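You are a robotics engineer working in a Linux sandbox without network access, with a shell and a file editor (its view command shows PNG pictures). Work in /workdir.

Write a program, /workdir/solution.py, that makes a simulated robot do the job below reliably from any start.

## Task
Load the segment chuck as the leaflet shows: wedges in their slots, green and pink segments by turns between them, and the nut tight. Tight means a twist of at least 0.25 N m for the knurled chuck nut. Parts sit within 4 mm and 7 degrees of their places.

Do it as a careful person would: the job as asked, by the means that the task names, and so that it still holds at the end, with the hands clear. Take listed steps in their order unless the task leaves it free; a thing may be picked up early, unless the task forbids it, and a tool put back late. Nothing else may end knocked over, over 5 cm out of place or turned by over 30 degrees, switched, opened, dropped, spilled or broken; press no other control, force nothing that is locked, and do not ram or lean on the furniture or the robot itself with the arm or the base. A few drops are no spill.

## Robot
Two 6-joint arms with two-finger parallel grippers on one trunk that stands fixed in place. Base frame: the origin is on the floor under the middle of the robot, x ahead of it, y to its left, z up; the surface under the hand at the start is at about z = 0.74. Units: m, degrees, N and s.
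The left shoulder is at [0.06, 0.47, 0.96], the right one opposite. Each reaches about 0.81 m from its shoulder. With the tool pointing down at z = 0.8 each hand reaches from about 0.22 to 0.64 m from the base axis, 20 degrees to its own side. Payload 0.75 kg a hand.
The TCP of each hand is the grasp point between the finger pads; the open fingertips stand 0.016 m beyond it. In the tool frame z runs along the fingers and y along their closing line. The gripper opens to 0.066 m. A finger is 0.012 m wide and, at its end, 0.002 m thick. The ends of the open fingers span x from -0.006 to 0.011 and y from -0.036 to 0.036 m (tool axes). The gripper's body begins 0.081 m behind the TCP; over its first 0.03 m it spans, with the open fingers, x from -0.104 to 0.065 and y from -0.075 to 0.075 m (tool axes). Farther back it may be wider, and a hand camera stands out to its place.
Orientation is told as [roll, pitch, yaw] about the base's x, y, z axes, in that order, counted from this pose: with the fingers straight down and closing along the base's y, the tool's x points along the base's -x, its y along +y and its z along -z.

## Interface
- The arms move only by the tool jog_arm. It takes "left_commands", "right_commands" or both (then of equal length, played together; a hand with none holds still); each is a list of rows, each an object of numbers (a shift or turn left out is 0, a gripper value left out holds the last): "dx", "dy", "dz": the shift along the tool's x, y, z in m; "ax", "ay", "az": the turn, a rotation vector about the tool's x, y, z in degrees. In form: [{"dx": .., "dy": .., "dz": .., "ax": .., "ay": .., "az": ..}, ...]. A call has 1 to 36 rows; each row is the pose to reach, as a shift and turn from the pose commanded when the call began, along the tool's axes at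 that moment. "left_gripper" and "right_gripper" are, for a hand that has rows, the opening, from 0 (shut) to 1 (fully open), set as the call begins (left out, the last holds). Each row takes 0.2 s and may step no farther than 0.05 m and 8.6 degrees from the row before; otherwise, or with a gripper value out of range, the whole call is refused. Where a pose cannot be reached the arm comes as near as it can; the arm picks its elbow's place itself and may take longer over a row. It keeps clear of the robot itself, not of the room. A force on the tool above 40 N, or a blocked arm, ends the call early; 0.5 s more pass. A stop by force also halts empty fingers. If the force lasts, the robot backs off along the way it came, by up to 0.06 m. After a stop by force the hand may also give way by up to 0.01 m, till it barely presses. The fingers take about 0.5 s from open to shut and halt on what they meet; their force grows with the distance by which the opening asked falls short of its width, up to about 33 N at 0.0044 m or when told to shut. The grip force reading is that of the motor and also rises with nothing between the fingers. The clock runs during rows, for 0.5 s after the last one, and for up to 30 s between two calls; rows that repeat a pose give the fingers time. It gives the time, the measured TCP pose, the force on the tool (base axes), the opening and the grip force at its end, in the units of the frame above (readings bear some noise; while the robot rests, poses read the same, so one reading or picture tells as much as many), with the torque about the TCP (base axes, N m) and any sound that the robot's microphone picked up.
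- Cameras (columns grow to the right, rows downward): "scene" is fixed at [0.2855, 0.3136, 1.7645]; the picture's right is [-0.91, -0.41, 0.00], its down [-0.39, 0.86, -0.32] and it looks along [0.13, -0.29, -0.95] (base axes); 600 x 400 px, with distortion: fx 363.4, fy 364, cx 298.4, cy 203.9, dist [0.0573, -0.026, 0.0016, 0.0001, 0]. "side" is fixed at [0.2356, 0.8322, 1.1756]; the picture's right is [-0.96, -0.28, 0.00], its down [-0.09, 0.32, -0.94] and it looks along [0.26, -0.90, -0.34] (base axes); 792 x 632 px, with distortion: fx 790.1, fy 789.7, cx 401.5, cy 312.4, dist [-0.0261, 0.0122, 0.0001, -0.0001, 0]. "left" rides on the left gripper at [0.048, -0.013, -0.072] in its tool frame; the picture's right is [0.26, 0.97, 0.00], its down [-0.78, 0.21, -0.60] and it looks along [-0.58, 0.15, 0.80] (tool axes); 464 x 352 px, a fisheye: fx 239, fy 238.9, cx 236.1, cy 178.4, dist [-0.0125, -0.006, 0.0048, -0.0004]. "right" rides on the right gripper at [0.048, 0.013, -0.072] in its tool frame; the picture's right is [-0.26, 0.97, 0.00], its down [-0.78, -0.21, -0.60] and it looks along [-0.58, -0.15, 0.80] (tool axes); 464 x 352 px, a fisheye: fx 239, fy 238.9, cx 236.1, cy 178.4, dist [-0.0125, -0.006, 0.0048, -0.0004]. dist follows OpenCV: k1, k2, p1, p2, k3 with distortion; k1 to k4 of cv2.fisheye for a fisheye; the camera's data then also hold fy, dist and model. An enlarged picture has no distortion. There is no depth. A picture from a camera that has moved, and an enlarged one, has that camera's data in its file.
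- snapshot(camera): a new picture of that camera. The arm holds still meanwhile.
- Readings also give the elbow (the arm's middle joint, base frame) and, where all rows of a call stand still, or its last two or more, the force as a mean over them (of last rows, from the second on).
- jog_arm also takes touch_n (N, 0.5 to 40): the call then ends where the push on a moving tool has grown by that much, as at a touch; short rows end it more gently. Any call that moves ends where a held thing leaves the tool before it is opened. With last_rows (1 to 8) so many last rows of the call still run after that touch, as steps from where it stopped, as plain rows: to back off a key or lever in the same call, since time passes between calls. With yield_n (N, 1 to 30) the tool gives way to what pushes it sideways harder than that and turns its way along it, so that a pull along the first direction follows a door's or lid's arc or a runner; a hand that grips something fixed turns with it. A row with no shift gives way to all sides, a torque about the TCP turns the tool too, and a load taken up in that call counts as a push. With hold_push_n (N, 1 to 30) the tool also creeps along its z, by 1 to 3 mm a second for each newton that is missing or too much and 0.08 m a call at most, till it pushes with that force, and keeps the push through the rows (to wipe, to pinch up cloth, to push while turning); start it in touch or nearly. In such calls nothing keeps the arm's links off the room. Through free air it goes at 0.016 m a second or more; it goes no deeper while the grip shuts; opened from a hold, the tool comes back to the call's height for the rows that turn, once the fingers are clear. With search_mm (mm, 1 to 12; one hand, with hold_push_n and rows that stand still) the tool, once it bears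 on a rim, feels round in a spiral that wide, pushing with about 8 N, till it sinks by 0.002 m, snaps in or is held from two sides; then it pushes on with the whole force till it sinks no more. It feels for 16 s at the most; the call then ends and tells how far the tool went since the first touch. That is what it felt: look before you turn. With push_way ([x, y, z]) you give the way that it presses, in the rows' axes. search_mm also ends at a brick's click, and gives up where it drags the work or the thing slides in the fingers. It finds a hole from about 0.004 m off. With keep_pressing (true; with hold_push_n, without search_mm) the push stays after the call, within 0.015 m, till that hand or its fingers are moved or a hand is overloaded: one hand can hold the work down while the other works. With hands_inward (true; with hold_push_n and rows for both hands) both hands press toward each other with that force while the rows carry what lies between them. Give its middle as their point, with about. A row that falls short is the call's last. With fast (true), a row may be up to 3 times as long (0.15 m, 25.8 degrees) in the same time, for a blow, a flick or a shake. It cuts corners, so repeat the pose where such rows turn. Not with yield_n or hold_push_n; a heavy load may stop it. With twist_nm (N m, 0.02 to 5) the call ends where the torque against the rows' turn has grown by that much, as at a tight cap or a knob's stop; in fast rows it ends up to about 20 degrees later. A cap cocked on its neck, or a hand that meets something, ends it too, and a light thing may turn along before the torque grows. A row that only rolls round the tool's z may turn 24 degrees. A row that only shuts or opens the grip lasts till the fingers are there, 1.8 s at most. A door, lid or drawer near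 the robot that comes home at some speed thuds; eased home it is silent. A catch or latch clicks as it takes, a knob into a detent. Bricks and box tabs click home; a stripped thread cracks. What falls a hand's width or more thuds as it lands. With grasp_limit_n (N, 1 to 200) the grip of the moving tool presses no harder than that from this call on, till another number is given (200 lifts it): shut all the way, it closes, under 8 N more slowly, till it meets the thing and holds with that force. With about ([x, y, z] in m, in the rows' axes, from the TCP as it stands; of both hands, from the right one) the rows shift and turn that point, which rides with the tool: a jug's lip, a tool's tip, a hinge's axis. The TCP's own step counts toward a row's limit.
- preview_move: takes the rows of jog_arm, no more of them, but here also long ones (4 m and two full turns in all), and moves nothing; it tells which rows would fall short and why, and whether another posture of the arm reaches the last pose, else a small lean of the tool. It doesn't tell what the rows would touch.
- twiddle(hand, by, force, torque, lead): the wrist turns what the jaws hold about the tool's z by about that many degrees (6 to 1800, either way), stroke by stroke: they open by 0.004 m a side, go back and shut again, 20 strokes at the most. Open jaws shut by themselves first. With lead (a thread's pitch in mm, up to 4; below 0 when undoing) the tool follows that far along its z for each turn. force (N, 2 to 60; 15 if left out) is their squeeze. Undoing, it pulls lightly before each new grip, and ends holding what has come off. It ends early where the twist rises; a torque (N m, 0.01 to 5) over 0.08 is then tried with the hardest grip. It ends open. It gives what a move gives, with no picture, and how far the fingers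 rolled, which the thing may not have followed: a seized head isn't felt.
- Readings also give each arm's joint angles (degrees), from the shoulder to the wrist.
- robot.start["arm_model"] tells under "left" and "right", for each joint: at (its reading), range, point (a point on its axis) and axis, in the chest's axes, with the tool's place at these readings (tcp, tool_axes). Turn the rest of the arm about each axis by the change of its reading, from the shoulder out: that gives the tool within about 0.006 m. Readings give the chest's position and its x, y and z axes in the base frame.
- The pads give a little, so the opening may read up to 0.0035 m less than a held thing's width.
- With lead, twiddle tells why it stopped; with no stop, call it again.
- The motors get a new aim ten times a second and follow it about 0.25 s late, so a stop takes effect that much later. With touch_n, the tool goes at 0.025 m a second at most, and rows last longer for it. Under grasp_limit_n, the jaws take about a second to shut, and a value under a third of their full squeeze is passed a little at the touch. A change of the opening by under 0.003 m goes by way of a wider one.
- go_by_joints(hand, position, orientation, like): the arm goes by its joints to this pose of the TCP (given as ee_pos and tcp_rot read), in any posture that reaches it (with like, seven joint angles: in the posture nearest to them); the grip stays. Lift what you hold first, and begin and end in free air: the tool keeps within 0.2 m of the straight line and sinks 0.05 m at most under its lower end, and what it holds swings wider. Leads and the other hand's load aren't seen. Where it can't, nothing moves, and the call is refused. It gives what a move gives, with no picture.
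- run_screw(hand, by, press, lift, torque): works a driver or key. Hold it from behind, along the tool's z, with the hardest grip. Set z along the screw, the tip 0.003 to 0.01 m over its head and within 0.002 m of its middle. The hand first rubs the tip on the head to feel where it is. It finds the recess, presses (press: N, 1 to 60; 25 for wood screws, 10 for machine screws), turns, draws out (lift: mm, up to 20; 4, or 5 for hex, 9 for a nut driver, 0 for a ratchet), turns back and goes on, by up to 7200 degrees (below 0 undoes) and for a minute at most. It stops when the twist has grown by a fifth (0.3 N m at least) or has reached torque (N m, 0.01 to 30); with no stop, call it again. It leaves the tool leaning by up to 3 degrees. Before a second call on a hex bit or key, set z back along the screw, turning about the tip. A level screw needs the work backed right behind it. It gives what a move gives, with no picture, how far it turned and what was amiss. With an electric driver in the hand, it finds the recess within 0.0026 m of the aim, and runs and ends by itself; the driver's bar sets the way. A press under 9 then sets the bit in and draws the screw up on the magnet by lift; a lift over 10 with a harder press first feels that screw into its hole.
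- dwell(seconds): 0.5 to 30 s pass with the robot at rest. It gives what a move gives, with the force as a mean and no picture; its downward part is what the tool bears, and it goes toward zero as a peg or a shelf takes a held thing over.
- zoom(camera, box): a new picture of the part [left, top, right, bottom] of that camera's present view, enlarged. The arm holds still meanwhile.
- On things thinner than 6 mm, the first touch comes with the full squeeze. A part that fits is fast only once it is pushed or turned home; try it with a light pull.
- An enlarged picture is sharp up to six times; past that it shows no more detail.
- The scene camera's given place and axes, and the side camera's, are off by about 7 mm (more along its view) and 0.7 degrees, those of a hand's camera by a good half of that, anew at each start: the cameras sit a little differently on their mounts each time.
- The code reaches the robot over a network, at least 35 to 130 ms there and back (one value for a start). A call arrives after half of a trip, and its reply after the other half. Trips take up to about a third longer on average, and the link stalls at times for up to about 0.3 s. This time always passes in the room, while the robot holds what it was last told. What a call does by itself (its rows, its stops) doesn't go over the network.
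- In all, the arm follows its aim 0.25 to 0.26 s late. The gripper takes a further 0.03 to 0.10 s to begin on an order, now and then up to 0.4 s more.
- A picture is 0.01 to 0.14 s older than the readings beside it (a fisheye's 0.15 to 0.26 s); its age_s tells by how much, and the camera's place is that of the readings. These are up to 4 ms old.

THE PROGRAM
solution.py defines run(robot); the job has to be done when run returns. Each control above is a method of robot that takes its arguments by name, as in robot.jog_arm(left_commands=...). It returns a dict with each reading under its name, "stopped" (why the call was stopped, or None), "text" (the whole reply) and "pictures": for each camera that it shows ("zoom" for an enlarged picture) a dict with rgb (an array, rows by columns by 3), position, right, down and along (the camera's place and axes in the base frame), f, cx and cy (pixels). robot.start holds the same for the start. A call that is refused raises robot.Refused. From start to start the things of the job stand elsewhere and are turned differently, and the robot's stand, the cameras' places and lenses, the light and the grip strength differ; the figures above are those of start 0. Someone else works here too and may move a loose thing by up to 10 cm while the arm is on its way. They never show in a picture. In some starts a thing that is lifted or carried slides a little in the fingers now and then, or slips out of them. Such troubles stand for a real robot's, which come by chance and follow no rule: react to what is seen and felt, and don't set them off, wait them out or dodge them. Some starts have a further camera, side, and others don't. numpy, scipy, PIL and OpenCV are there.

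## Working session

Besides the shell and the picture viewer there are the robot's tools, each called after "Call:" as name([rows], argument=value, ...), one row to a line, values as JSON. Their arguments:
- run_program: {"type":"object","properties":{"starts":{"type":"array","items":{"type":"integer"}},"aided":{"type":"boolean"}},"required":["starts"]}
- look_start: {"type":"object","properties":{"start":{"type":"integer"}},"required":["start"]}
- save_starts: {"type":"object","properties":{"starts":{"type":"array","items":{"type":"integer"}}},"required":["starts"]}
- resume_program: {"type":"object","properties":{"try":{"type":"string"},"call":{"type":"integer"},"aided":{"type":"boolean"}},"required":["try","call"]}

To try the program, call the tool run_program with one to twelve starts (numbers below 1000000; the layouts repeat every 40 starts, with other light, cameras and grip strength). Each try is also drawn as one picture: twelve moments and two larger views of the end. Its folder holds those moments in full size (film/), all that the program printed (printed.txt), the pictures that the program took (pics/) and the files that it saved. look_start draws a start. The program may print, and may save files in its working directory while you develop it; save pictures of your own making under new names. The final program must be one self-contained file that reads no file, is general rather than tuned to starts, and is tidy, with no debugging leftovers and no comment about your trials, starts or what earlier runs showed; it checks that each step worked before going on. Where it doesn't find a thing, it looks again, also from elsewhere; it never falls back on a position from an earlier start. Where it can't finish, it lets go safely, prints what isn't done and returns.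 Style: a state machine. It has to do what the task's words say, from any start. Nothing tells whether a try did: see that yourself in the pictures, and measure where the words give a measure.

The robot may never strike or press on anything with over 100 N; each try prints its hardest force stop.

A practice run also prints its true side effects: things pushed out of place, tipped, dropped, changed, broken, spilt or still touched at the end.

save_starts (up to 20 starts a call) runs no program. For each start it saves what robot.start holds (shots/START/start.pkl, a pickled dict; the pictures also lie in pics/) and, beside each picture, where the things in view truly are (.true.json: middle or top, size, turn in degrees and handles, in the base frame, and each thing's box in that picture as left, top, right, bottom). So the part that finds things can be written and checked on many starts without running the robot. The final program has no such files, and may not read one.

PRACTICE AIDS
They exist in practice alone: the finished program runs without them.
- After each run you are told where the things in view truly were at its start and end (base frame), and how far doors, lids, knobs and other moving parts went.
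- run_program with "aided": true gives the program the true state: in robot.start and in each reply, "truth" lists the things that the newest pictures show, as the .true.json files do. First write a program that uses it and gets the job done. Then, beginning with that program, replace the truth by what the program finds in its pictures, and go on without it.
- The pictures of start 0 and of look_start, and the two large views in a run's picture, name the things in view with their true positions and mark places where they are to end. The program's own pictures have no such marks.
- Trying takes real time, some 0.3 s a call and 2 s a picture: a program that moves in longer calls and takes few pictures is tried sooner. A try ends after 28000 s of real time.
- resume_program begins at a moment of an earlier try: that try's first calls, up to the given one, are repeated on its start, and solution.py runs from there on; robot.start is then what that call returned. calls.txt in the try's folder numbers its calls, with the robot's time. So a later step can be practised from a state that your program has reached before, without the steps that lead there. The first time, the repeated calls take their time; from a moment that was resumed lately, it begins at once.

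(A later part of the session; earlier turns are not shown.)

```bash
cd /workdir && cat src/k_job.py dev/hooks.py dev/truth_survey.py dev/build.py dev/summ.py dev/ld.py dev/lk.py
```

```text
# ---------------------------------------------------------------- the job

DRAG_PULL, DRAG_LIFT = 9.0, 7.0
RETRY_OFFSETS = np.array([(0, 0, 0), (0, 0, 0), (0.5, 0.8, 0), (0.5, -0.8, 0), (-0.8, 0, 0)]) * MM


def facing(arm, point):
    """The tool's axes with the fingers down and the camera looking toward a point."""
    way = point - arm.chain.shoulder
    return rot(UP * np.arctan2(way[1], way[0])) * (-1, 1, -1)


def at_height(T, height):
    return shifted(T, UP * (TABLE_Z + height - T[2, 3]))


class Job:
    """The state machine: each state does one step, checks it and gives the next state."""

    def __init__(self, robot):
        self.robot = robot
        self.arms = [Arm(robot, side) for side in ("left", "right")]
        self.bench = Bench()
        self.pick = None
        self.spot = None
        self.drags = 0
        self.troubles = 0
        self.calibrated = False

    def run(self, state):
        while state:
            try:
                state = state()
            except (Trouble, self.robot.Refused) as trouble:
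                print(trouble)
                self.troubles += 1
                state = self.recover if self.troubles < 4 else None

    # -- steps that the states share

    def park(self, arm):
        if not arm.parked:
            spot = arm.chain.shoulder + (0.17, np.sign(arm.chain.shoulder[1]) * 0.17, 0.03)
            arm.move(*route(arm, self.bench, pose(spot, facing(arm, spot))), stride=FAST)
            arm.parked = True

    def travel(self, arm, goal, gap=None):
        for other in self.arms:
            if other is not arm:
                self.park(other)
        arm.move(*route(arm, self.bench, goal), stride=FAST, gap=gap)

    def expect(self, arm, body):
        if not look(arm, self.bench, body):
            raise Trouble(f"the {body.kind} is not where it should be")

    def let_go(self, arm, gap, rise):
        arm.grip(gap)
        arm.load = None
        arm.move(shifted(arm.tool, UP * rise))

    # -- states

    def survey(self):
        for arm in self.arms:
            self.park(arm)
        survey(self.robot, self.bench)
        return self.plan if self.calibrated else self.calibrate

    def calibrate(self):
        chuck = self.bench.chuck
        for arm in self.arms:
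            for turn, height in ((25 * DEG, 0.19), (-25 * DEG, 0.15)):
                R = rot(UP * turn) @ facing(arm, chuck.middle)
                goal = pose(chuck.T[:3, 3] + R[:, 0] * 0.11 + UP * height, R)
                while arm.solve(goal)[1] < 0.04:
                    goal = shifted(goal, facing(arm, chuck.middle)[:, 0] * 0.01)
                self.travel(arm, goal)
                self.expect(arm, chuck)
        self.calibrated = True
        return self.plan

    def plan(self):
        bench = self.bench
        kind = bench.next_kind()
        bench.lane = []
        if kind is None:
            return self.tighten
        if not bench.seated and self.drags < 3:
            self.spot, in_way = plan_drag(bench, self.arms)
            if self.spot is not None:
                way = self.spot - bench.chuck.T[:3, 3]
                bench.lane = [bench.chuck.at(shifted(bench.chuck.T, way * k / 4)) for k in range(1, 5)]
                self.pick = relay_pick(bench, self.arms, in_way[0]) if in_way else drag_pick(bench, self.arms, self.spot)
                if self.pick and np.isfinite(self.pick.cost):
                    return self.take
                bench.lane = []
        self.pick = plan_pick(bench, self.arms, kind)
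        if not self.pick:
            raise Trouble(f"no {kind} can be reached")
        return self.take

    def take(self):
        bench, (_, arm, part, hold, width, _) = self.bench, self.pick
        top = TABLE_Z + RIM_TOP if part is bench.chuck else apply(part.T, part.shape.corners)[:, 2].max()
        over = UP * (top + 0.012 - apply(part.T @ hold, hand_points(width))[:, 2].min())
        self.travel(arm, shifted(part.T @ hold, over + UP * 0.02), opening(width))
        self.expect(arm, part)
        for _ in range(3):
            arm.move(shifted(part.T @ hold, over), stride=FAST)
            self.expect(arm, part)
            if arm.miss(arm.within_reach(shifted(part.T @ hold, over)), PAD) < 4 * MM:
                break
        goal = part.T @ hold
        arm.settle(arm.within_reach(shifted(goal, over)), min(2.5 * MM, (opening(width) - width) / 3), PAD)
        arm.sink(goal)
        arm.settle(goal, 1.3 * MM, PAD)
        if arm.miss(goal, PAD) > 3.5 * MM:
            raise Trouble(f"the fingers did not get round the {part.kind}")
        arm.grip(0)
        if not max(width - 0.017, 0.003) < arm.gap < width + 0.008:
            raise Trouble(f"the fingers did not close on the {part.kind}")
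        if part is bench.chuck:
            return self.drag
        bench.loose.remove(part)
        arm.carry(part)
        arm.move(shifted(arm.tool, UP * 0.022))
        return self.seat if self.pick.place else self.set_down

    def drag(self):
        """Pulls the chuck along its lane, easing its weight; the motors lead by what the pull bends the arm."""
        arm, bench = self.pick.arm, self.bench
        self.drags += 1
        start = arm.tool
        way = self.spot - bench.chuck.T[:3, 3]
        lead = arm.chain.jacobian(arm.q)[:3].T @ ((unit(way) * DRAG_PULL + UP * DRAG_LIFT) @ start[:3, :3]) / STIFFNESS
        for _ in range(int(norm(way) / 0.02) + 4):
            done = (arm.tool - start)[:3, 3] @ unit(way)
            if done > norm(way) - 0.006 or abs(lead[0]) > 6.5 * DEG:
                break
            arm.follow(arm.path([shifted(start, unit(way) * min(done + 0.024, norm(way)))], SLOW), lead=lead)
            lead = arm.command - arm.q - arm.sag - arm.play * arm.way
        bench.chuck.T = shifted(bench.chuck.T, (arm.tool - start)[:3, 3] * (1, 1, 0))
        arm.relax()
        self.let_go(arm, 0.026, 0.03)
        return self.survey

    def seat(self):
        bench, arm, name = self.bench, self.pick.arm, self.pick.place
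        place = PLACES[name]

        def aim(height, aside=0.0):
            return at_height(goal @ pose(offset + X * aside), height) @ inverse(arm.load.T)

        def best_pose():
            cost, poses = seating_costs(bench, arm, name, inverse(arm.load.T)[None], np.array([self.pick.width]))
            return poses[0] if np.isfinite(cost[0]) else None

        def foot():
            return (arm.tool @ arm.load.T)[2, 3] - TABLE_Z

        for attempt, offset in enumerate(RETRY_OFFSETS):
            goal = best_pose()
            if goal is None:
                break
            if attempt == 0:
                self.travel(arm, aim(place.hover + 0.012, place.aside))
            else:
                arm.move(shifted(arm.tool, UP * (place.hover + 0.004 - foot())))
            for _ in range(4):
                self.expect(arm, bench.chuck)
                if arm.miss(arm.within_reach(aim(place.hover, place.aside)), arm.load.T[:3, 3]) < 3 * MM:
                    break
                arm.move(aim(place.hover, place.aside))
            if name[0] not in ROUND:
                goal = bench.place_pose(name)
            arm.move(*[aim(place.gate + 0.0035, place.aside)] * (place.aside != 0), aim(place.gate))
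            self.expect(arm, bench.chuck)
            for _ in range(3):
                if arm.miss(aim(min(foot(), place.gate + MM)), arm.load.T[:3, 3]) > 0.7 * MM:
                    lower = min(foot() - 0.7 * MM, place.gate)
                    arm.move(aim(lower if lower > place.ledges[0] + MM else place.gate))
            if name[0] == "nut":
                arm.sink(aim(STUD_TOP - 0.007))
                return self.tighten
            if all(arm.sink(aim(ledge - 0.0055), 0.003) < 0.0035 for ledge in place.ledges) and self.press_home(arm, goal):
                part = bench.seated[name] = arm.load.at(goal)
                self.let_go(arm, arm.gap + 0.009, 0.035)
                self.expect(arm, part)
                return self.plan
        arm.move(shifted(arm.tool, UP * (place.hover + 0.004 - foot())))
        return self.set_down

    def press_home(self, arm, goal):
        """Lowers the held part straight down until it stands; tells whether it has got to the goal's height."""
        for _ in range(3):
            left = (arm.tool @ arm.load.T - goal)[2, 3]
            arm.follow(arm.path([shifted(arm.tool, -UP * (left + 0.004))], SLOW))
            left = (arm.tool @ arm.load.T - goal)[2, 3]
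            if left < MM or arm.bears:
                break
            arm.hang_free()
        return left < 0.0028

    def set_down(self):
        bench, arm = self.bench, self.pick.arm
        poses, values = staging_values(bench, self.arms, arm.load.kind)
        values = values + 3 * norm(poses[:, :3, 3] - arm.tool[:3, 3])
        cost, goal = best_staging(bench, arm, poses, values, inverse(arm.load.T), arm.gap)
        self.travel(arm, shifted(goal, UP * 0.03) @ inverse(arm.load.T))
        look(arm, bench)
        arm.move(shifted(goal, UP * 0.012) @ inverse(arm.load.T))
        look(arm, bench)
        arm.settle(shifted(goal, UP * 0.010) @ inverse(arm.load.T), 2 * MM)
        if arm.sink(shifted(goal, -UP * 0.004) @ inverse(arm.load.T)) < 0.002:
            arm.sink(shifted(arm.tool, -UP * 0.006))
        part = arm.load.at(goal)
        bench.loose.append(part)
        self.let_go(arm, arm.gap + 0.016, 0.04)
        self.expect(arm, part)
        return self.plan

    def tighten(self):
        arm = self.pick.arm
        for _ in range(5):
            reply = self.robot.twiddle(hand=arm.side, by=900, force=20, torque=0.5, lead=1.75)
            arm.read(reply)
            arm.forget_command()
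            print("TW", reply["t"], arm.tool[:3, 3] / MM, arm.q / DEG, {k: v for k, v in reply.items() if not k.startswith(("left", "right", "chest", "text", "truth"))},
                  [line for line in reply["text"].split("\n") if not line.startswith(("t:", "left_", "right_", "chest"))])
            arm.load = None
            look(arm, self.bench)
            if "tight" in reply["text"] or reply["stopped"]:
                break
        arm.move(shifted(arm.tool, UP * 0.05))
        look(arm, self.bench)
        self.park(arm)
        return None

    def recover(self):
        for arm in self.arms:
            if arm.load:
                return None
            if arm.gap < 0.02:
                arm.grip(0.03)
        return self.survey


def run(robot):
    job = Job(robot)
    job.run(job.survey)


# ======== development hooks
import sys, pickle, time, os, traceback, io
np.set_printoptions(linewidth=200, suppress=True, precision=2)
_KIND={'chuck body':'chuck','brass wedge':'wedge','coarse grinding segment':'green','fine grinding segment':'pink','clamp plate':'plate','thrust collar':'collar','knurled chuck nut':'nut'}
_LOG=[];_S=dict(t=0,n=0,calls=0,pic=0)
def _things(r):
    T=r.get('truth');return T['things'] if isinstance(T,dict) else T
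class _Robot:
    def __init__(s,r): s._r=r;s.start=r.start;s.Refused=r.Refused;_LOG.append(('start',{},r.start))
    def __getattr__(s,n):
        f=getattr(s._r,n)
        def g(**k):
            r=f(**k);_S['calls']+=1;_S['t']=r.get('t',_S['t']);_S['last']=r
            if r.get('pictures'): _S['lastpic']=r
            _LOG.append((n,k,{a:b for a,b in r.items() if a!='pictures'}))
            if r.get('stopped') or 'sound' in r or 'heard' in r.get('text',''): print('  !! call',_S['calls'],r.get('stopped'),[l for l in r['text'].split('\n') if 'sound' in l or 'heard' in l])
            return r
        return g
def _overlay(view,camera,bodies,k=1.5):
    im=cv2.resize((255*(view.rgb/255.)**.7).astype(np.uint8),None,fx=k,fy=k,interpolation=cv2.INTER_CUBIC)
    for b in bodies:
        P=visible_edges(view,camera,b,list(bodies))[0]
        if len(P):
            for p in view.project(apply(inverse(camera)@b.T,P)): cv2.circle(im,tuple(int(round(x)) for x in ((p+.5)*k-.5)),1,(255,0,255),-1)
    return im
def _u(d): return np.r_[d[:3]/MM,d[3:]/DEG].round(1)
_look=look;_fit=fit_edges;_learn=Arm.learn;_ml=measure_load;_pic=Arm.picture
def _learn2(a,fit):
    _S['fit']=fit;_S['d']=difference(a.camera,fit.camera);_learn(a,fit)
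Arm.learn=_learn2
def _pic2(a):
    v=_pic(a);_S['view']=v;return v
Arm.picture=_pic2
def measure_load(a,b,v):
    T=a.load.T;h=a.hold;s=_ml(a,b,v);_S['load']=f'load {s:.2f} {_u(difference(T,a.load.T))}'+(' SLID' if h is not a.hold else '');return s
def look(a,b,focus=None):
    _S.update(fit=None,load='');_S['n']+=1;n=_S['n'];t0=time.process_time()
    before=pickle.dumps(dict(cam=a.camera,room=a.camera_spread(),mount=a.mount,gap=a.gap,load=a.load and (a.load.kind,a.load.T),bodies=[(x.kind,x.T,x in b.loose,x is focus) for x in b.bodies()]))
    try: r=_look(a,b,focus)
    finally:
        v=_S['view'];f=_S['fit'];os.makedirs('looks',exist_ok=True)
        pickle.dump((pickle.loads(before),_S['lastpic']),open(f'looks/{n:03d}.pkl','wb'))
        v.riders=v.riders[:2]
        cv2.imwrite(f'looks/{n:03d}.jpg',_overlay(v,a.camera,b.bodies()+([a.load.at(a.tool@a.load.T)] if a.load else []))[...,::-1])
        print(f'  look {n} c{_S["calls"]} {a.side[0]}',_S['load'],'NOFIT' if f is None else f'cam {_u(_S["d"])} '+' '.join(f'{x.kind[:2]}{s:.2f}/{c:.0f}' for x,s,c in zip(f.bodies,f.support,f.counts) if c>25),f'{time.process_time()-t0:.1f}s')
    return r
_follow=Arm.follow
def _follow2(a,path,*x,**k):
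    q0=a.q;_follow(a,path,*x,**k)
    e=a.tool[:3,3]-a.true_pose(path[-1])[:3,3]
    print(f'    mv c{_S["calls"]} {len(path)}r to {(a.tool[:3,3]/MM-(0,0,740)).round(1)} err {(e/MM).round(1)} dq {((path[-1]-q0)/DEG).round(1)} eq {((a.q-path[-1])/DEG).round(2)} F {_S["last"][a.side+"_force"]} g {a.gap/MM:.1f}'+(f' foot {((a.tool@a.load.T)[2,3]-.74)/MM:.1f}' if a.load else ''))
Arm.follow=_follow2
def _wrap(name):
    f=getattr(Job,name)
    def g(s):
        print(f'== {name} t={_S["t"]} c{_S["calls"]}',(s.pick.arm.side,s.pick.part.kind,s.pick.part.T[:2,3],s.pick.place,'lean',round(np.arccos(np.clip(-(s.pick.part.T@s.pick.tool)[2,2],-1,1))/DEG),'w',s.pick.width,'cost',round(s.pick.cost,1)) if name=='take' else '',flush=True)
        return f(s)
    setattr(Job,name,g)
for _n in STATES if 'STATES' in globals() else [n for n in 'survey calibrate plan take drag seat set_down tighten recover inspect finish give_up search'.split() if hasattr(Job,n)]: _wrap(_n)
_ph=Job.press_home
def _ph2(s,arm,goal):
    r=_ph(s,arm,goal);print('  home',r,_u(difference(goal,arm.tool@arm.load.T)));return r
Job.press_home=_ph2
def _rel(b):
    T=_things(_S['lastpic']);c=[t for t in T if t['name']=='chuck body']
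    if c:
        C=flat_pose(*c[0]['centre'][:2],c[0]['yaw']*DEG)
        print('  truth in chuck',' '.join(f"{_KIND[t['name']][:2]}(r{norm(p[:2])/MM:.0f} a{np.arctan2(p[1],p[0])/DEG:.0f} z{t['foot_top_z'][0]/MM-740:.0f} t{t['tilt']})" for t in T[1:] for p in [apply(inverse(C),t['centre'])] if norm(p[:2])<.11))
_plan=Job.plan
def _plan2(s):
    if s.bench.seated:
        k,b=list(s.bench.seated.items())[-1];print('  seated',k,_u(difference(s.bench.place_pose(k),b.T)))
        if _S['lastpic'].get('truth'): _rel(s.bench)
    return _plan(s)
Job.plan=_plan2
def run(robot):
    old=sys.stdout;sys.stdout=open('out.txt','w',buffering=1)
    try:
        _S['job']=j=Job(_Robot(robot));j.run(j.survey)
    except BaseException: print(traceback.format_exc())
    finally:
        sys.stdout=old;pickle.dump(_LOG,open('log.pkl','wb'))
        print(''.join(l for l in open('out.txt') if l[0] not in ' =')[-300:])
def _dump(j,name):
    bd=lambda b:b and (b.kind,b.T)
    d=dict(state=name,arms=[{k:(bd(v) if k=='load' else v) for k,v in vars(a).items() if k not in('robot','chain')} for a in j.arms],
      chuck=bd(j.bench.chuck),leaflet=j.bench.leaflet and j.bench.leaflet.T,edge=j.bench.edge,loose=[bd(b) for b in j.bench.loose],seated={k:bd(b) for k,b in j.bench.seated.items()},
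      pick=j.pick and (j.pick.cost,j.arms.index(j.pick.arm),bd(j.pick.part),*j.pick[3:]),rest={k:v for k,v in vars(j).items() if k not in('robot','arms','bench','pick')})
    os.makedirs('states',exist_ok=True);pickle.dump(d,open(f'states/{_S["calls"]}_{name}.pkl','wb'))
def _restore(robot,f):
    d=pickle.load(open(f,'rb'));j=Job.__new__(Job);vars(j).update(d['rest']);j.robot=robot;bd=lambda b:b and Body(*b)
    st=pickle.load(open(f.split('/states')[0]+'/log.pkl','rb'))[0][2] if 'arm_model' not in robot.start else robot.start
    j.arms=[]
    for v in d['arms']:
        a=Arm.__new__(Arm);vars(a).update(v);a.robot=robot;a.chain=Chain(st['arm_model'][a.side],st['chest position']);a.load=bd(v['load']);j.arms.append(a)
    b=j.bench=Bench();b.chuck=bd(d['chuck']);b.leaflet=None if d['leaflet'] is None else leaflet_body(d['leaflet'][:2,3],yaw_of(d['leaflet']));b.edge=d['edge']
    b.loose=[bd(x) for x in d['loose']];b.seated={k:bd(x) for k,x in d['seated'].items()}
    p=d['pick'];j.pick=p and Pick(p[0],j.arms[p[1]],min(b.bodies()+[bd(p[2])],key=lambda x:norm((x.T-p[2][1]).ravel())+(x.kind!=p[2][0])),*p[3:])
    _S['calls']=int(f.split('/')[-1].split('_')[0])
    return j,getattr(j,d['state'])
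def _wrap2(name):
    f=getattr(Job,name)
    def g(s):
        _dump(s,name)
        if _S['t']>LIMIT: print('TIME LIMIT');return None
        return f(s)
    setattr(Job,name,g)
LIMIT=globals().get('LIMIT',1250)
for _n in [n for n in 'survey plan tighten recover inspect seat'.split() if hasattr(Job,n)]: _wrap2(_n)
if 'RESUME' in globals():
    def run(robot):
        old=sys.stdout;sys.stdout=open('out.txt','w',buffering=1)
        try:
            j,state=_restore(_Robot(robot),RESUME);_S['job']=j;j.run(state)
        except BaseException: print(traceback.format_exc())
        finally:
            sys.stdout=old;pickle.dump(_LOG,open('log.pkl','wb'))
            print(''.join(l for l in open('out.txt') if l[0] not in ' =')[-600:])

def survey(robot,bench):
    r=robot.snapshot(camera='scene');T=r['truth'];T=T['things'] if isinstance(T,dict) else T
    P=[r]
    if bench.chuck is None:
        for i in range(3):
            for j in range(3): P.append(robot.zoom(camera='scene',box=[i*195,j*130,i*195+210,j*130+140]))
        pickle.dump(P,open('survey.pkl','wb'))
    B=[Body(_KIND[t['name']],flat_pose(*t['centre'][:2],t['yaw']*DEG)) for t in T]
    for t in T:
        if t['tilt']>3: print('tilted',t)
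    old=bench.chuck;bench.chuck=B[0]
    if old is not None: bench.chuck.T=bench.chuck.T@pose(R=rot(UP*round((yaw_of(old.T)-yaw_of(B[0].T))/DEG/60)*60*DEG))
    bench.loose=[b for b in B[1:] if norm(b.T[:2,3]-B[0].T[:2,3])>.1];bench.seated={}
    for b,t in zip(B[1:],T[1:]):
        if b not in bench.loose:
            b.T[2,3]=t['foot_top_z'][0]
            k=min((k for k in PLACES if k[0]=={'wedge':'slot','green':'pocket','pink':'pocket'}.get(b.kind,b.kind)),key=lambda k:norm((bench.chuck.T@PLACES[k].pose-b.T)[:3,3]));bench.seated[k]=b
    bench.edge=.24;bench.leaflet=leaflet_body((.76,0),0)
    print('  chuck',T[0]['centre'],T[0]['yaw'])
import sys,glob
src=''.join(open(f).read() for f in sorted(glob.glob('/workdir/src/[a-y]_*.py')))
if 'final' not in sys.argv:
    for n in sys.argv[1:]: src+='\n'+open(f'/workdir/dev/{n}.py').read()
    src+=open('/workdir/dev/hooks.py').read()
open('/workdir/solution.py','w').write(src);compile(src,'s','exec');print(len(src.split('\n')),'lines')
import re,sys
for run in sys.argv[1:]:
    out=[];cur=None
    for l in open(f'/workdir/runs/{run}/out.txt'):
        if l.startswith('== '):
            st=l.split()[1];t=float(l.split()[2][2:])
            if st=='take':
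                m=re.search(r"\('(\w)\w+', '(\w\w)\w*', .*?\]\), (None|\('\w+', (\d)\)), 'lean', (\d+)",l)
                out.append(f"\n {t:.0f} {l.split()[3]} {m[1]} {m[2]}{m[4] or '-'} L{m[5]}" if len(out)%1==5 else f"| {t:.0f} {m[1]}.{m[2]}{m[4] or '-'} L{m[5]}")
            elif st not in('plan','seat'): out.append(st.upper()[:4]+(f'@{t:.0f}' if st in('tighten','inspect','finish') else ''))
        elif l.startswith('  home'): out.append('h' if 'True' in l else 'H!')
        elif 'SLID' in l: out.append('s')
        elif l.startswith('  retry'): out.append('R')
        elif l[0] not in ' T': out.append('['+l.strip()[:70]+']')
    print(run,' '.join(out))
import glob,sys,pickle,json,os
sys.path.insert(0,'/workdir/dev')
from mont import mont
for _f in sorted(glob.glob('/workdir/src/[a-y]_*.py')): exec(compile(open(_f).read(),_f,'exec'))
np.set_printoptions(linewidth=200,suppress=True,precision=2)
KIND={'chuck body':'chuck','brass wedge':'wedge','coarse grinding segment':'green','fine grinding segment':'pink','clamp plate':'plate','thrust collar':'collar','knurled chuck nut':'nut'}
def truth(s): return [Body(KIND[t['name']],flat_pose(*t['centre'][:2],t['yaw']*DEG)) for t in json.load(open(f'/workdir/shots/{s%40}/pics/000_scene.true.json'))['things']]
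def overlay(view,camera,bodies,others=(),k=2,gamma=.7):
    im=cv2.resize((255*(view.rgb/255.)**gamma).astype(np.uint8),None,fx=k,fy=k,interpolation=cv2.INTER_CUBIC)
    for b in bodies:
        P,_,_=visible_edges(view,camera,b,list(bodies)+list(others))
        if len(P):
            for p in view.project(apply(inverse(camera)@b.T,P)):
                cv2.circle(im,tuple(int(round(x)) for x in ((p+.5)*k-.5)),1,(255,0,255) if b.kind!='finger' else (0,255,255),-1)
    return im
def rpy2R(r): return Rotation.from_euler('xyz',r,degrees=True).as_matrix()@np.diag([-1.,1,-1])
def toolof(r,a): return pose(r[a+'_ee_pos'],rpy2R(r[a+'_tcp_rot']))
from ld import *
def loadlook(run,n):
    st,r=pickle.load(open(f'/workdir/runs/{run}/looks/{n:03d}.pkl','rb'))
    side=[k for k in r['pictures']][0]
    V=View(r['pictures'][side],finger_bodies(inverse(st['mount']),st['gap']))
    st['B']=[Body(k,T) for k,T,_,_ in st['bodies']];st['side']=side;st['r']=r
    return st,V
U=np.r_[[1e3]*3,[57.3]*3]
```

```bash
cd /workdir && for r in 40 41 53; do echo "=== $r"; ls runs/011_start$r/states | grep -E 'tighten'; ls runs/011_start$r/states | sort -n | tail -4; awk '/== take.*nut/{f=1} f' runs/011_start$r/out.txt | cut -c1-330 | tail -42; done
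```

```text
=== 40
486_tighten.pkl
451_seat.pkl
465_plan.pkl
474_seat.pkl
486_tighten.pkl
== take t=739.8 c465 ('right', 'nut', array([ 0.44, -0.39]), ('nut', 0), 'lean', 0, 'w', np.float64(0.0424), 'cost', np.float64(3.1))
    mv c466 19r to [ 434.9 -391.9  137. ] err [-0.7  1.3  2.5] dq [-46.8 -23.4  35.    1.3   3.9  20.4] eq [ 0.1  -0.44  0.1   0.25  0.14 -0.05] F [-2.9, -0.2, 0.4] g 60.0
  look 120 c467 r  cam [ 0.3 -1.1  0.7  0.   0.   0. ] nu0.88/123 0.1s
    mv c468 7r to [ 437.3 -392.2   49.7] err [1.  2.1 2.3] dq [ -0.5  11.2   3.4   0.1 -14.1  -0.4] eq [ 0.35 -0.38  0.08 -0.2  -0.23  0.34] F [0.7, 0.3, 1.8] g 60.0
  look 121 c469 r  cam [-0.2  0.2  0.2  0.   0.   0. ] nu0.84/122 0.1s
    mv c470 6r to [ 434.  -395.5   21.8] err [-2.1 -1.9 -0.4] dq [-0.2  4.   0.2  0.1 -3.6 -0.1] eq [-0.29  0.    0.11  0.22  0.44 -0.42] F [-0.8, -0.6, 1.5] g 60.0
    mv c471 2r to [ 437.7 -393.3   23. ] err [1.6 0.3 0.9] dq [ 0.3  0.  -0.1 -0.2 -0.4  0.4] eq [ 0.   -0.01 -0.27 -0.02  0.1   0.15] F [-2.1, -0.2, 0.9] g 60.0
    mv c472 2r to [ 438.1 -393.2   23. ] err [2.  0.4 0.9] dq [-0.   0.   0.3  0.  -0.1 -0.2] eq [-0.02 -0.01 -0.25  0.05 -0.04 -0.02] F [1.4, 0.3, -0.3] g 60.0
    mv c474 6r to [ 435.8 -392.5   42.8] err [-1.7  0.2 -2.2] dq [-0.  -3.2 -0.2  0.   3.4 -0. ] eq [-0.05  0.25  0.16  0.37 -0.09 -0.4 ] F [-0.8, -0.1, -4.3] g 40.1 foot 19.9
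== seat t=754.0 c474 
    mv c476 39r to [360.8   5.  141. ] err [ 4.1 -2.1 -4.7] dq [  46.6   22.8  -64.8   -0.1   42.1 -141.1] eq [-0.17  0.83 -0.67 -0.85  0.35  0.62] F [-4.1, -6.6, -1.5] g 40.1 foot 118.1
  look 122 c477 r load 0.87 [ 1.1  0.6  0.5 -0.3  0.2  0.1] cam [-0.9  0.9  0.3  0.6  0.1  0. ] ch0.85/54 gr0.91/51 gr0.85/50 gr0.85/46 pi0.85/109 pi0.90/43 pi0.83/64 pl0.87/113 0.4s
    mv c478 4r to [357.9   9.3 136.4] err [1.5 1.  4. ] dq [ 0.2 -0.1  1.8  1.  -2.  -0.5] eq [-0.05 -0.01 -0.76 -0.05  0.44 -0.38] F [2.5, 3.8, -2.4] g 40.1 foot 114.0
  look 123 c479 r load 0.87 [-0.  -0.   0.  -0.   0.1  0. ] cam [-0.2  0.1 -0.3  0.1 -0.1 -0.1] ch0.90/45 gr0.91/45 gr0.76/51 gr0.88/30 pi0.87/119 pi0.92/41 pi0.89/49 pl0.89/118 co0.76/39 0.4s
    mv c480 3r to [356.6   8.  129.5] err [ 0.1 -0.3 -2.9] dq [ 0.1  0.1  0.5  0.1 -0.2  0.4] eq [-0.06  0.17  0.25  0.09 -0.33 -0.43] F [-0.8, -1.5, -1.0] g 40.1 foot 107.1
  look 124 c481 r load 0.86 [ 0.1 -0.  -0.   0.  -0.1 -0. ] cam [ 0.3 -0.3  0.1 -0.   0.  -0. ] ch0.88/42 gr0.93/42 gr0.73/49 gr0.86/46 pi0.86/111 pi0.95/43 pi0.87/47 pl0.86/119 co0.64/29 0.4s
    mv c482 4r to [356.9   8.1 119.1] err [ 0.4 -0.2 -2.3] dq [ 0.1  0.3  1.  -0.1 -1.5  0.5] eq [-0.08  0.11  0.23  0.08 -0.35 -0.09] F [1.4, 2.2, -1.3] g 40.1 foot 96.7
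  look 125 c483 r load 0.87 [-0.1 -0.  -0.1 -0.   0.1  0. ] cam [-0.5  0.9 -1.1  0.  -0.1 -0.2] ch0.88/39 gr0.93/40 gr0.78/38 gr0.91/34 pi0.84/100 pi0.94/46 pi0.87/43 pl0.87/111 0.4s
    mv c484 1r to [357.4   8.7 120.3] err [0.9 0.3 0.4] dq [ 0.1  0.1 -0.1 -0.2  0.3  0.2] eq [-0.09 -0.13  0.16  0.08 -0.36 -0.21] F [-1.6, -2.3, -1.2] g 40.1 foot 97.8
    mv c485 2r to [356.9   8.4 120.2] err [0.4 0.1 0.6] dq [ 0.1  0.1 -0.1 -0.1  0.3  0.2] eq [-0.08 -0.13  0.13  0.13 -0.19 -0.21] F [-3.3, -5.4, -1.7] g 40.1 foot 97.6
    mv c486 4r to [356.9   8.7 116.8] err [0.4 0.5 7.3] dq [ 0.1  0.7  0.8 -0.1 -1.3  0.2] eq [ 0.07 -0.36 -0.71 -0.23  0.94 -0.  ] F [1.2, 1.4, 10.9] g 40.1 foot 94.2
== tighten t=772.0 c486 
TW 837.7 [359.53  11.42 846.81] [ 57.69  53.7   44.77   1.31  83.57 146.94] {'stopped': None, 't': 837.7, 'stops so far': 2, 'fingers rolled': 308.0, 'strokes': 5, 'pictures': {}} ['stops so far: 2', 'fingers rolled: 308.0', 'strokes: 5']
  look 126 c488 r  cam [-0.4 -0.1 -0.2  0.7  0.3  0. ] ch0.55/63 gr0.78/55 gr0.73/136 gr0.90/79 pi0.81/54 pi0.93/53 pl0.69/156 co0.38/108 0.4s
TW 903.2 [358.54  10.32 848.  ] [ 57.53  53.15  45.52   1.74  83.64 146.93] {'stopped': None, 't': 903.2, 'stops so far': 2, 'fingers rolled': 92.0, 'strokes': 3, 'pictures': {}} ['stops so far: 2', 'fingers rolled: 92.0', 'strokes: 3']
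  look 127 c490 r  cam [-0.4  0.   0.1  0.   0.   0.1] ch0.57/61 gr0.74/57 gr0.73/135 gr0.92/78 pi0.83/63 pi0.95/51 pl0.69/162 co0.36/107 0.4s
TW 966.0 [357.65  11.34 841.8 ] [ 57.36  53.15  46.71   2.51  82.01 146.58] {'stopped': None, 't': 966.0, 'stops so far': 2, 'fingers rolled': 51.0, 'strokes': 3, 'pictures': {}} ['stops so far: 2', 'fingers rolled: 51.0', 'strokes: 3']
  look 128 c492 r  cam [-0.   0.   0.1  0.   0.  -0.1] ch0.54/62 gr0.71/45 gr0.73/136 gr0.93/76 pi0.90/56 pi0.94/49 pl0.65/156 co0.40/105 0.4s
TW 1042.2 [357.32  10.18 839.05] [ 57.24  54.19  45.26   2.8   83.51 153.2 ] {'stopped': None, 't': 1042.2, 'stops so far': 2, 'fingers rolled': 362.0, 'strokes': 6, 'pictures': {}} ['stops so far: 2', 'fingers rolled: 362.0', 'strokes: 6']
  look 129 c494 r  cam [ 0.2 -0.3 -0.3  0.1 -0.1  0. ] ch0.50/55 gr0.67/42 gr0.70/135 gr0.91/78 pi0.84/59 pi0.92/42 pl0.66/155 co0.37/105 0.4s
TW 1109.6 [357.53   6.7  816.07] [ 57.23  55.71  46.82   2.36  81.38 170.88] {'stopped': None, 't': 1109.6, 'stops so far': 2, 'fingers rolled': 215.0, 'strokes': 5, 'pictures': {}} ['stops so far: 2', 'fingers rolled: 215.0', 'strokes: 5']
  look 130 c496 r  cam [ 0.4  0.2 -0.   0.3 -0.2 -0.1] ch0.35/44 gr0.65/135 gr0.89/43 pi0.59/34 pl0.61/133 co0.32/103 0.4s
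    mv c497 8r to [357.8   5.4 124.2] err [ 0.1 -1.3 -1.9] dq [ 0.  -2.6 -4.6 -0.   7.2  0.2] eq [-0.02  0.29 -0.18 -0.17  0.36  0.27] F [1.3, 3.1, -1.1] g 65.9
  look 131 c498 r  cam [-0.6  0.5  0.4  0.1  0.1  0. ] ch0.58/66 gr0.95/50 gr0.85/144 gr0.90/117 pi0.89/29 pi0.85/64 pl0.67/165 co0.38/108 0.4s
    mv c499 25r to [ 228.1 -635.1  249.1] err [-2.5  4.9 -1.4] dq [-102.1  -74.6   83.1   -2.   -13.8 -171.3] eq [ 0.6  -1.04  1.13 -0.22 -0.19  0.62] F [-1.6, 2.1, -1.9] g 65.9
=== 41
389_tighten.pkl
403_recover.pkl
403_survey.pkl
404_recover.pkl
404_survey.pkl
  look 100 c375 r  cam [ 0.3 -0.5  0.3 -0.5 -0.1  0.2] ch0.76/59 nu0.83/122 0.3s
    mv c376 8r to [ 271.3 -227.4   46.8] err [-0.5  0.8 -0.4] dq [ -0.4  13.8   4.   -0.  -16.2  -0.4] eq [ 0.05  0.13 -0.11  0.29  0.03 -0.24] F [0.3, 0.5, 1.5] g 60.3
  look 101 c377 r  cam [-0.5 -0.1  0.3 -0.   0.1  0.1] nu0.82/122 0.2s
    mv c378 6r to [ 271.3 -228.7   22.4] err [-0.  -1.   0.3] dq [ 0.3  4.2  0.3 -0.7 -4.5  0.9] eq [-0.1   0.01 -0.11 -0.03  0.46 -0.2 ] F [0.1, -0.5, 0.6] g 60.3
    mv c380 6r to [ 271.3 -228.5   44.6] err [0.1 0.3 0.2] dq [-0.  -3.8 -0.2  0.   4.  -0. ] eq [ 0.07 -0.04  0.   -0.14 -0.06  0.52] F [0.2, 0.4, -4.1] g 40.2 foot 22.3
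== seat t=636.4 c380 
    mv c382 38r to [360.1   3.6 136.4] err [ 1.8 -1.4 -8.2] dq [   8.9   29.7  -77.     0.1   45.9 -173.5] eq [-0.11  1.08 -0.45 -0.35  0.17  0.86] F [-1.2, -2.8, -1.8] g 40.2 foot 114.1
  look 102 c383 r load 0.77 [-0.5 -1.   0.4 -0.2  0.1 -0.1] cam [ 0.6 -0.   0.7 -0.   0.2  0.3] ch0.79/55 we0.92/26 gr0.92/51 gr0.82/41 pi0.81/97 pi0.89/103 pi0.76/74 pl0.89/119 co0.86/51 0.4s
    mv c384 5r to [359.4   4.6 121.9] err [0.6 0.2 1. ] dq [-0.   0.2  2.5  0.5 -3.4 -1.2] eq [ 0.04  0.11 -0.4  -0.24  0.31  0.35] F [-0.4, 0.4, -0.6] g 40.2 foot 100.0
  look 103 c385 r load 0.81 [-0.1  0.1  0.  -0.2 -0.1 -0. ] cam [-0.4 -0.3 -0.9 -0.1  0.1 -0.2] ch0.78/55 we0.92/26 gr0.94/41 pi0.83/96 pi0.88/122 pi0.70/64 pl0.88/112 0.4s
    mv c386 2r to [357.8   4.  119.7] err [-0.7 -0.2 -1.1] dq [ 0.1 -0.4  1.2 -0.1 -0.9  0. ] eq [ 0.05 -0.12  0.46 -0.   -0.35 -0.26] F [4.2, 6.0, -2.1] g 40.2 foot 97.9
    mv c387 1r to [357.7   3.7 118.8] err [-0.8 -0.5 -0.2] dq [-0.1  0.2 -0.3  0.   0.1  0.3] eq [ 0.03 -0.05  0.14  0.03  0.11 -0.38] F [-3.7, -6.0, -1.4] g 40.2 foot 97.0
    mv c388 2r to [358.    4.1 118.3] err [-0.5 -0.1  0.2] dq [-0.   0.1 -0.1 -0.  -0.2  0.4] eq [ 0.02 -0.07  0.1   0.05  0.02 -0.2 ] F [-2.3, -2.7, -1.6] g 40.2 foot 96.5
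    mv c389 4r to [358.6   3.8 115.6] err [ 0.1 -0.4  6.8] dq [-0.   0.6  0.7 -0.1 -1.4  0.2] eq [-0.04 -0.64 -0.1   0.03  0.56 -0.16] F [-2.6, -4.2, 7.1] g 40.2 foot 93.7
== tighten t=652.4 c389 
TW 718.8 [357.56   4.18 853.49] [ 57.9   48.77  52.73   0.4   77.8  150.62] {'stopped': None, 't': 718.8, 'fingers rolled': 661.0, 'strokes': 8, 'pictures': {}} ['fingers rolled: 661.0', 'strokes: 8']
  look 104 c391 r  cam [-0.3 -0.6  0.8 -0.1  0.3  0. ] ch0.54/62 we0.82/27 gr0.86/85 gr0.79/72 gr0.75/136 pi0.85/57 pi0.92/48 pl0.66/170 co0.30/109 0.4s
TW 783.5 [357.02   3.71 839.1 ] [ 57.84  49.81  53.39   0.68  76.51 147.68] {'stopped': None, 't': 783.5, 'fingers rolled': 280.0, 'strokes': 7, 'pictures': {}} ['fingers rolled: 280.0', 'strokes: 7']
  look 105 c393 r  cam [0.1 0.2 0.2 0.  0.  0. ] ch0.50/51 we0.46/26 gr0.84/75 gr0.80/47 gr0.70/137 pi0.92/40 pi0.89/45 pl0.63/159 co0.32/105 0.4s
TW 845.6 [356.55   4.26 825.96] [ 57.93  51.15  53.38   0.69  75.56 145.06] {'stopped': None, 't': 845.6, 'fingers rolled': 376.0, 'strokes': 7, 'pictures': {}} ['fingers rolled: 376.0', 'strokes: 7']
  look 106 c395 r  cam [-0.4  0.1  0.2  0.1  0.1  0.1] ch0.51/52 gr0.84/51 gr0.80/30 gr0.64/123 pi0.91/32 pi0.82/46 pl0.60/152 co0.37/104 0.5s
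TW 910.9 [354.74   1.6  811.37] [ 57.62  50.87  56.83   1.55  71.8  153.74] {'stopped': None, 't': 910.9, 'fingers rolled': 550.0, 'strokes': 4, 'pictures': {}} ['fingers rolled: 550.0', 'strokes: 4']
  look 107 c397 r  cam [ 0.6  0.1  0.4  0.  -0.2 -0.1] ch0.30/33 gr0.87/52 gr0.63/133 pi0.82/36 pl0.56/135 co0.32/104 0.4s
  !! call 398 the arm has no room for the strokes []
TW 951.0 [358.42   2.97 811.61] [ 57.58  52.08  54.4    1.02  73.44 160.79] {'stopped': 'the arm has no room for the strokes', 't': 951.0, 'fingers rolled': 183.0, 'strokes': 5, 'pictures': {}} ['fingers rolled: 183.0', 'strokes: 5', 'stopped: the arm has no room for the strokes']
  look 108 c399 r  cam [-0.1  0.3  0.3  0.2  0.1  0.2] ch0.29/36 gr0.86/51 gr0.63/131 pl0.63/123 co0.27/104 0.4s
    mv c400 8r to [355.5  -3.2  83. ] err [ -2.9  -6.1 -38.5] dq [ 0.  -3.2 -3.7 -0.   6.9  0. ] eq [-0.05  3.2   1.44 -0.11 -1.83  0.65] F [3.7, 6.2, -31.3] g 35.9
  look 109 c401 r  cam [-0.  -0.7  0.  -0.1  0.2 -0.1] ch0.33/41 gr0.91/62 gr0.67/129 pl0.58/118 co0.42/104 0.3s
  !! call 402 stopped in row 3 (right hand): the force on the tool passed its limit at 46 N (the readings are from after the stop); the commanded pose is now the measured one []
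the right arm stopped in row 3 (right hand): the force on the tool passed its limit at 46 N (the readings are from after the stop); the commanded pose is now the measured one
== recover t=955.4 c402 
== survey t=955.4 c402 
  !! call 403 stopped in row 5 (right hand): the force on the tool passed its limit at 43 N (the readings are from after the stop); the commanded pose is now the measured one []
the right arm stopped in row 5 (right hand): the force on the tool passed its limit at 43 N (the readings are from after the stop); the commanded pose is now the measured one
== recover t=957.0 c403 
== survey t=957.0 c403 
  !! call 404 stopped in row 6 (right hand): the force on the tool passed its limit at 43 N (the readings are from after the stop); the commanded pose is now the measured one []
the right arm stopped in row 6 (right hand): the force on the tool passed its limit at 43 N (the readings are from after the stop); the commanded pose is now the measured one
== recover t=958.8 c404 
== survey t=958.8 c404 
  !! call 405 stopped in row 9 (right hand): the force on the tool passed its limit at 43 N (the readings are from after the stop); the commanded pose is now the measured one []
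the right arm stopped in row 9 (right hand): the force on the tool passed its limit at 43 N (the readings are from after the stop); the commanded pose is now the measured one
=== 53
547_tighten.pkl
507_seat.pkl
530_plan.pkl
537_seat.pkl
547_tighten.pkl
== take t=789.7 c530 ('right', 'nut', array([ 0.34, -0.35]), ('nut', 0), 'lean', 0, 'w', np.float64(0.0424), 'cost', np.float64(2.6))
    mv c531 20r to [ 338.2 -347.5  136.2] err [-1.1  2.9  1.8] dq [-33.6 -32.7  45.3  -2.7   5.8  41. ] eq [ 0.06 -0.84  0.62  1.01 -0.88 -0.42] F [3.3, 1.9, -1.2] g 60.7
  look 149 c532 r  cam [ 0.  -1.   1.  -0.1  0.   0. ] nu0.89/123 0.1s
    mv c533 7r to [ 339.4 -348.9   48.1] err [0.6 1.5 0.6] dq [ -0.1  14.2   3.9  -0.8 -17.    0.3] eq [ 0.11  0.08 -0.36  0.29  0.4   0.1 ] F [-0.2, -0.4, 2.3] g 60.7
  look 150 c534 r  cam [-0.2 -0.5  0.1 -0.1  0.   0. ] nu0.84/123 0.1s
    mv c535 6r to [ 339.2 -349.1   22.5] err [-0.1  0.9  0.3] dq [-0.1  4.7  0.4 -0.1 -5.2 -0.3] eq [ 0.12 -0.17  0.22  0.16 -0.42 -0.13] F [0.5, 0.2, 2.6] g 60.7
    mv c537 6r to [ 337.5 -350.1   44.5] err [-0.9 -0.3  0. ] dq [-0.  -4.1 -0.2 -0.1  4.3  0.1] eq [ 0.02 -0.02  0.03 -0.01  0.21 -0.15] F [0.4, -0.2, -3.4] g 41.4 foot 22.1
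== seat t=802.2 c537 
    mv c538 21r to [364.8  -5.4 138.9] err [ 6.2 -4.1 -6.2] dq [ 34.6  30.5 -78.3  -0.7  47.   82.5] eq [-0.34  0.9  -0.48 -1.2   0.3   0.68] F [-3.4, -5.7, -2.3] g 41.4 foot 116.6
  look 151 c539 r load 0.83 [ 0.1  0.1  0.5 -0.1 -0.1  0. ] cam [-0.6  0.9 -0.  -0.1  0.2  0.2] ch0.86/58 gr0.93/48 gr0.85/60 gr0.74/31 pi0.98/47 pi0.86/118 pi0.98/37 pl0.88/132 co0.80/87 0.5s
    mv c540 4r to [359.2  -1.2 132.1] err [0.7 0.1 0.2] dq [ 0.3  0.1  1.3  1.5 -1.9 -0.8] eq [ 0.02  0.18 -0.37 -0.2   0.26  0.34] F [-0.7, -1.2, 0.4] g 41.4 foot 110.2
  look 152 c541 r load 0.82 [-0.1 -0.1 -0.2 -0.  -0.1 -0. ] cam [ 0.1  0.  -0.5 -0.1  0.2  0.1] ch0.83/40 gr0.88/62 gr0.91/48 gr0.89/31 pi0.84/72 pi0.88/110 pi0.94/43 pl0.88/116 co0.84/54 0.4s
    mv c542 5r to [359.1  -0.9 124. ] err [0.6 0.3 3.1] dq [-0.1  0.5  1.4  0.5 -1.8 -0.5] eq [-0.02 -0.16 -0.3  -0.05  0.29  0.16] F [-0.9, 0.3, 0.5] g 41.4 foot 102.0
  look 153 c543 r load 0.81 [ 0.1 -0.  -0.   0.  -0.   0. ] cam [-0.4 -0.8  0.1  0.  -0.1 -0.1] ch0.82/46 gr0.89/63 gr0.92/39 gr0.90/35 pi0.80/75 pi0.86/97 pi0.94/47 pl0.88/111 co0.77/29 0.5s
    mv c544 2r to [357.2  -1.8 119.1] err [-1.3 -0.6 -1.9] dq [-0.   0.1  0.4 -0.1 -0.3 -0.1] eq [ 0.01  0.02  0.33  0.18 -0.11 -0.3 ] F [-2.1, -3.3, -0.8] g 41.4 foot 97.1
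    mv c545 2r to [359.1   0.8 117.4] err [ 0.6  2.  -1. ] dq [-0.   0.1 -0.1 -0.2 -0.3  0.3] eq [-0.01  0.2  -0.18  0.18 -0.45 -0.2 ] F [0.5, 1.0, -1.5] g 41.4 foot 95.4
    mv c546 2r to [358.   -0.8 117.9] err [-0.5  0.4  1.2] dq [ 0.  -0.1  0.3 -0.2  0.2  0.2] eq [ 0.01  0.1  -0.42  0.14  0.47 -0.18] F [2.3, 3.3, -1.6] g 41.4 foot 95.9
    mv c547 4r to [358.6  -1.5 114.9] err [ 0.1 -0.3  5.9] dq [-0.   0.4  1.1 -0.1 -1.6  0.2] eq [-0.05 -0.35 -0.49  0.09  0.9  -0.03] F [0.6, -0.4, 10.0] g 41.4 foot 92.9
== tighten t=815.8 c547 
TW 879.1 [359.36   4.79 861.88] [ 57.84  47.95  52.79   1.31  77.12 146.67] {'stopped': None, 't': 879.1, 'fingers rolled': 212.0, 'strokes': 4, 'pictures': {}} ['fingers rolled: 212.0', 'strokes: 4']
  look 154 c549 r  cam [ 0.   0.1  0.2 -0.   0.   0.1] ch0.65/92 we0.82/27 we0.86/30 gr0.90/117 gr0.89/84 gr0.75/137 pi0.94/83 pi0.89/71 pi0.95/45 pl0.71/184 co0.44/113 0.4s
  !! call 550 the grip shut on nothing []
TW 916.0 [362.99   4.   866.47] [ 57.59  47.9   51.95   1.06  77.84 -33.51] {'stopped': 'the grip shut on nothing', 't': 916.0, 'fingers rolled': 0.0, 'strokes': 0, 'pictures': {}} ['fingers rolled: 0.0', 'strokes: 0', 'stopped: the grip shut on nothing']
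  look 155 c551 r  cam [-0.   0.4  0.1  0.1  0.1  0.3] ch0.65/60 we0.93/27 gr0.82/56 gr0.74/53 pi0.87/95 pi0.84/99 pl0.80/128 co0.27/98 0.4s
    mv c552 8r to [361.5   3.2 171.5] err [-1.4 -1.  -5. ] dq [ 0.  -1.4 -6.9 -0.   8.3  0.1] eq [ 0.05  0.68 -0.31  0.05  0.63 -0.08] F [1.4, 0.9, -1.7] g 0.0
  look 156 c553 r  cam [ 0.1  0.3 -0.1 -0.1 -0.   0. ] ch0.76/90 we0.86/27 we0.95/27 gr0.85/54 gr0.82/77 pi0.92/112 pi0.89/125 pl0.77/154 co0.35/114 0.4s
    mv c554 25r to [ 226.6 -634.4  245.2] err [-3.   5.3 -4.3] dq [-103.8  -69.    81.3   -0.7  -13.4   34. ] eq [ 0.25 -1.15  1.78  0.17 -0.89 -0.42] F [-1.0, 1.7, -0.4] g 0.0
```

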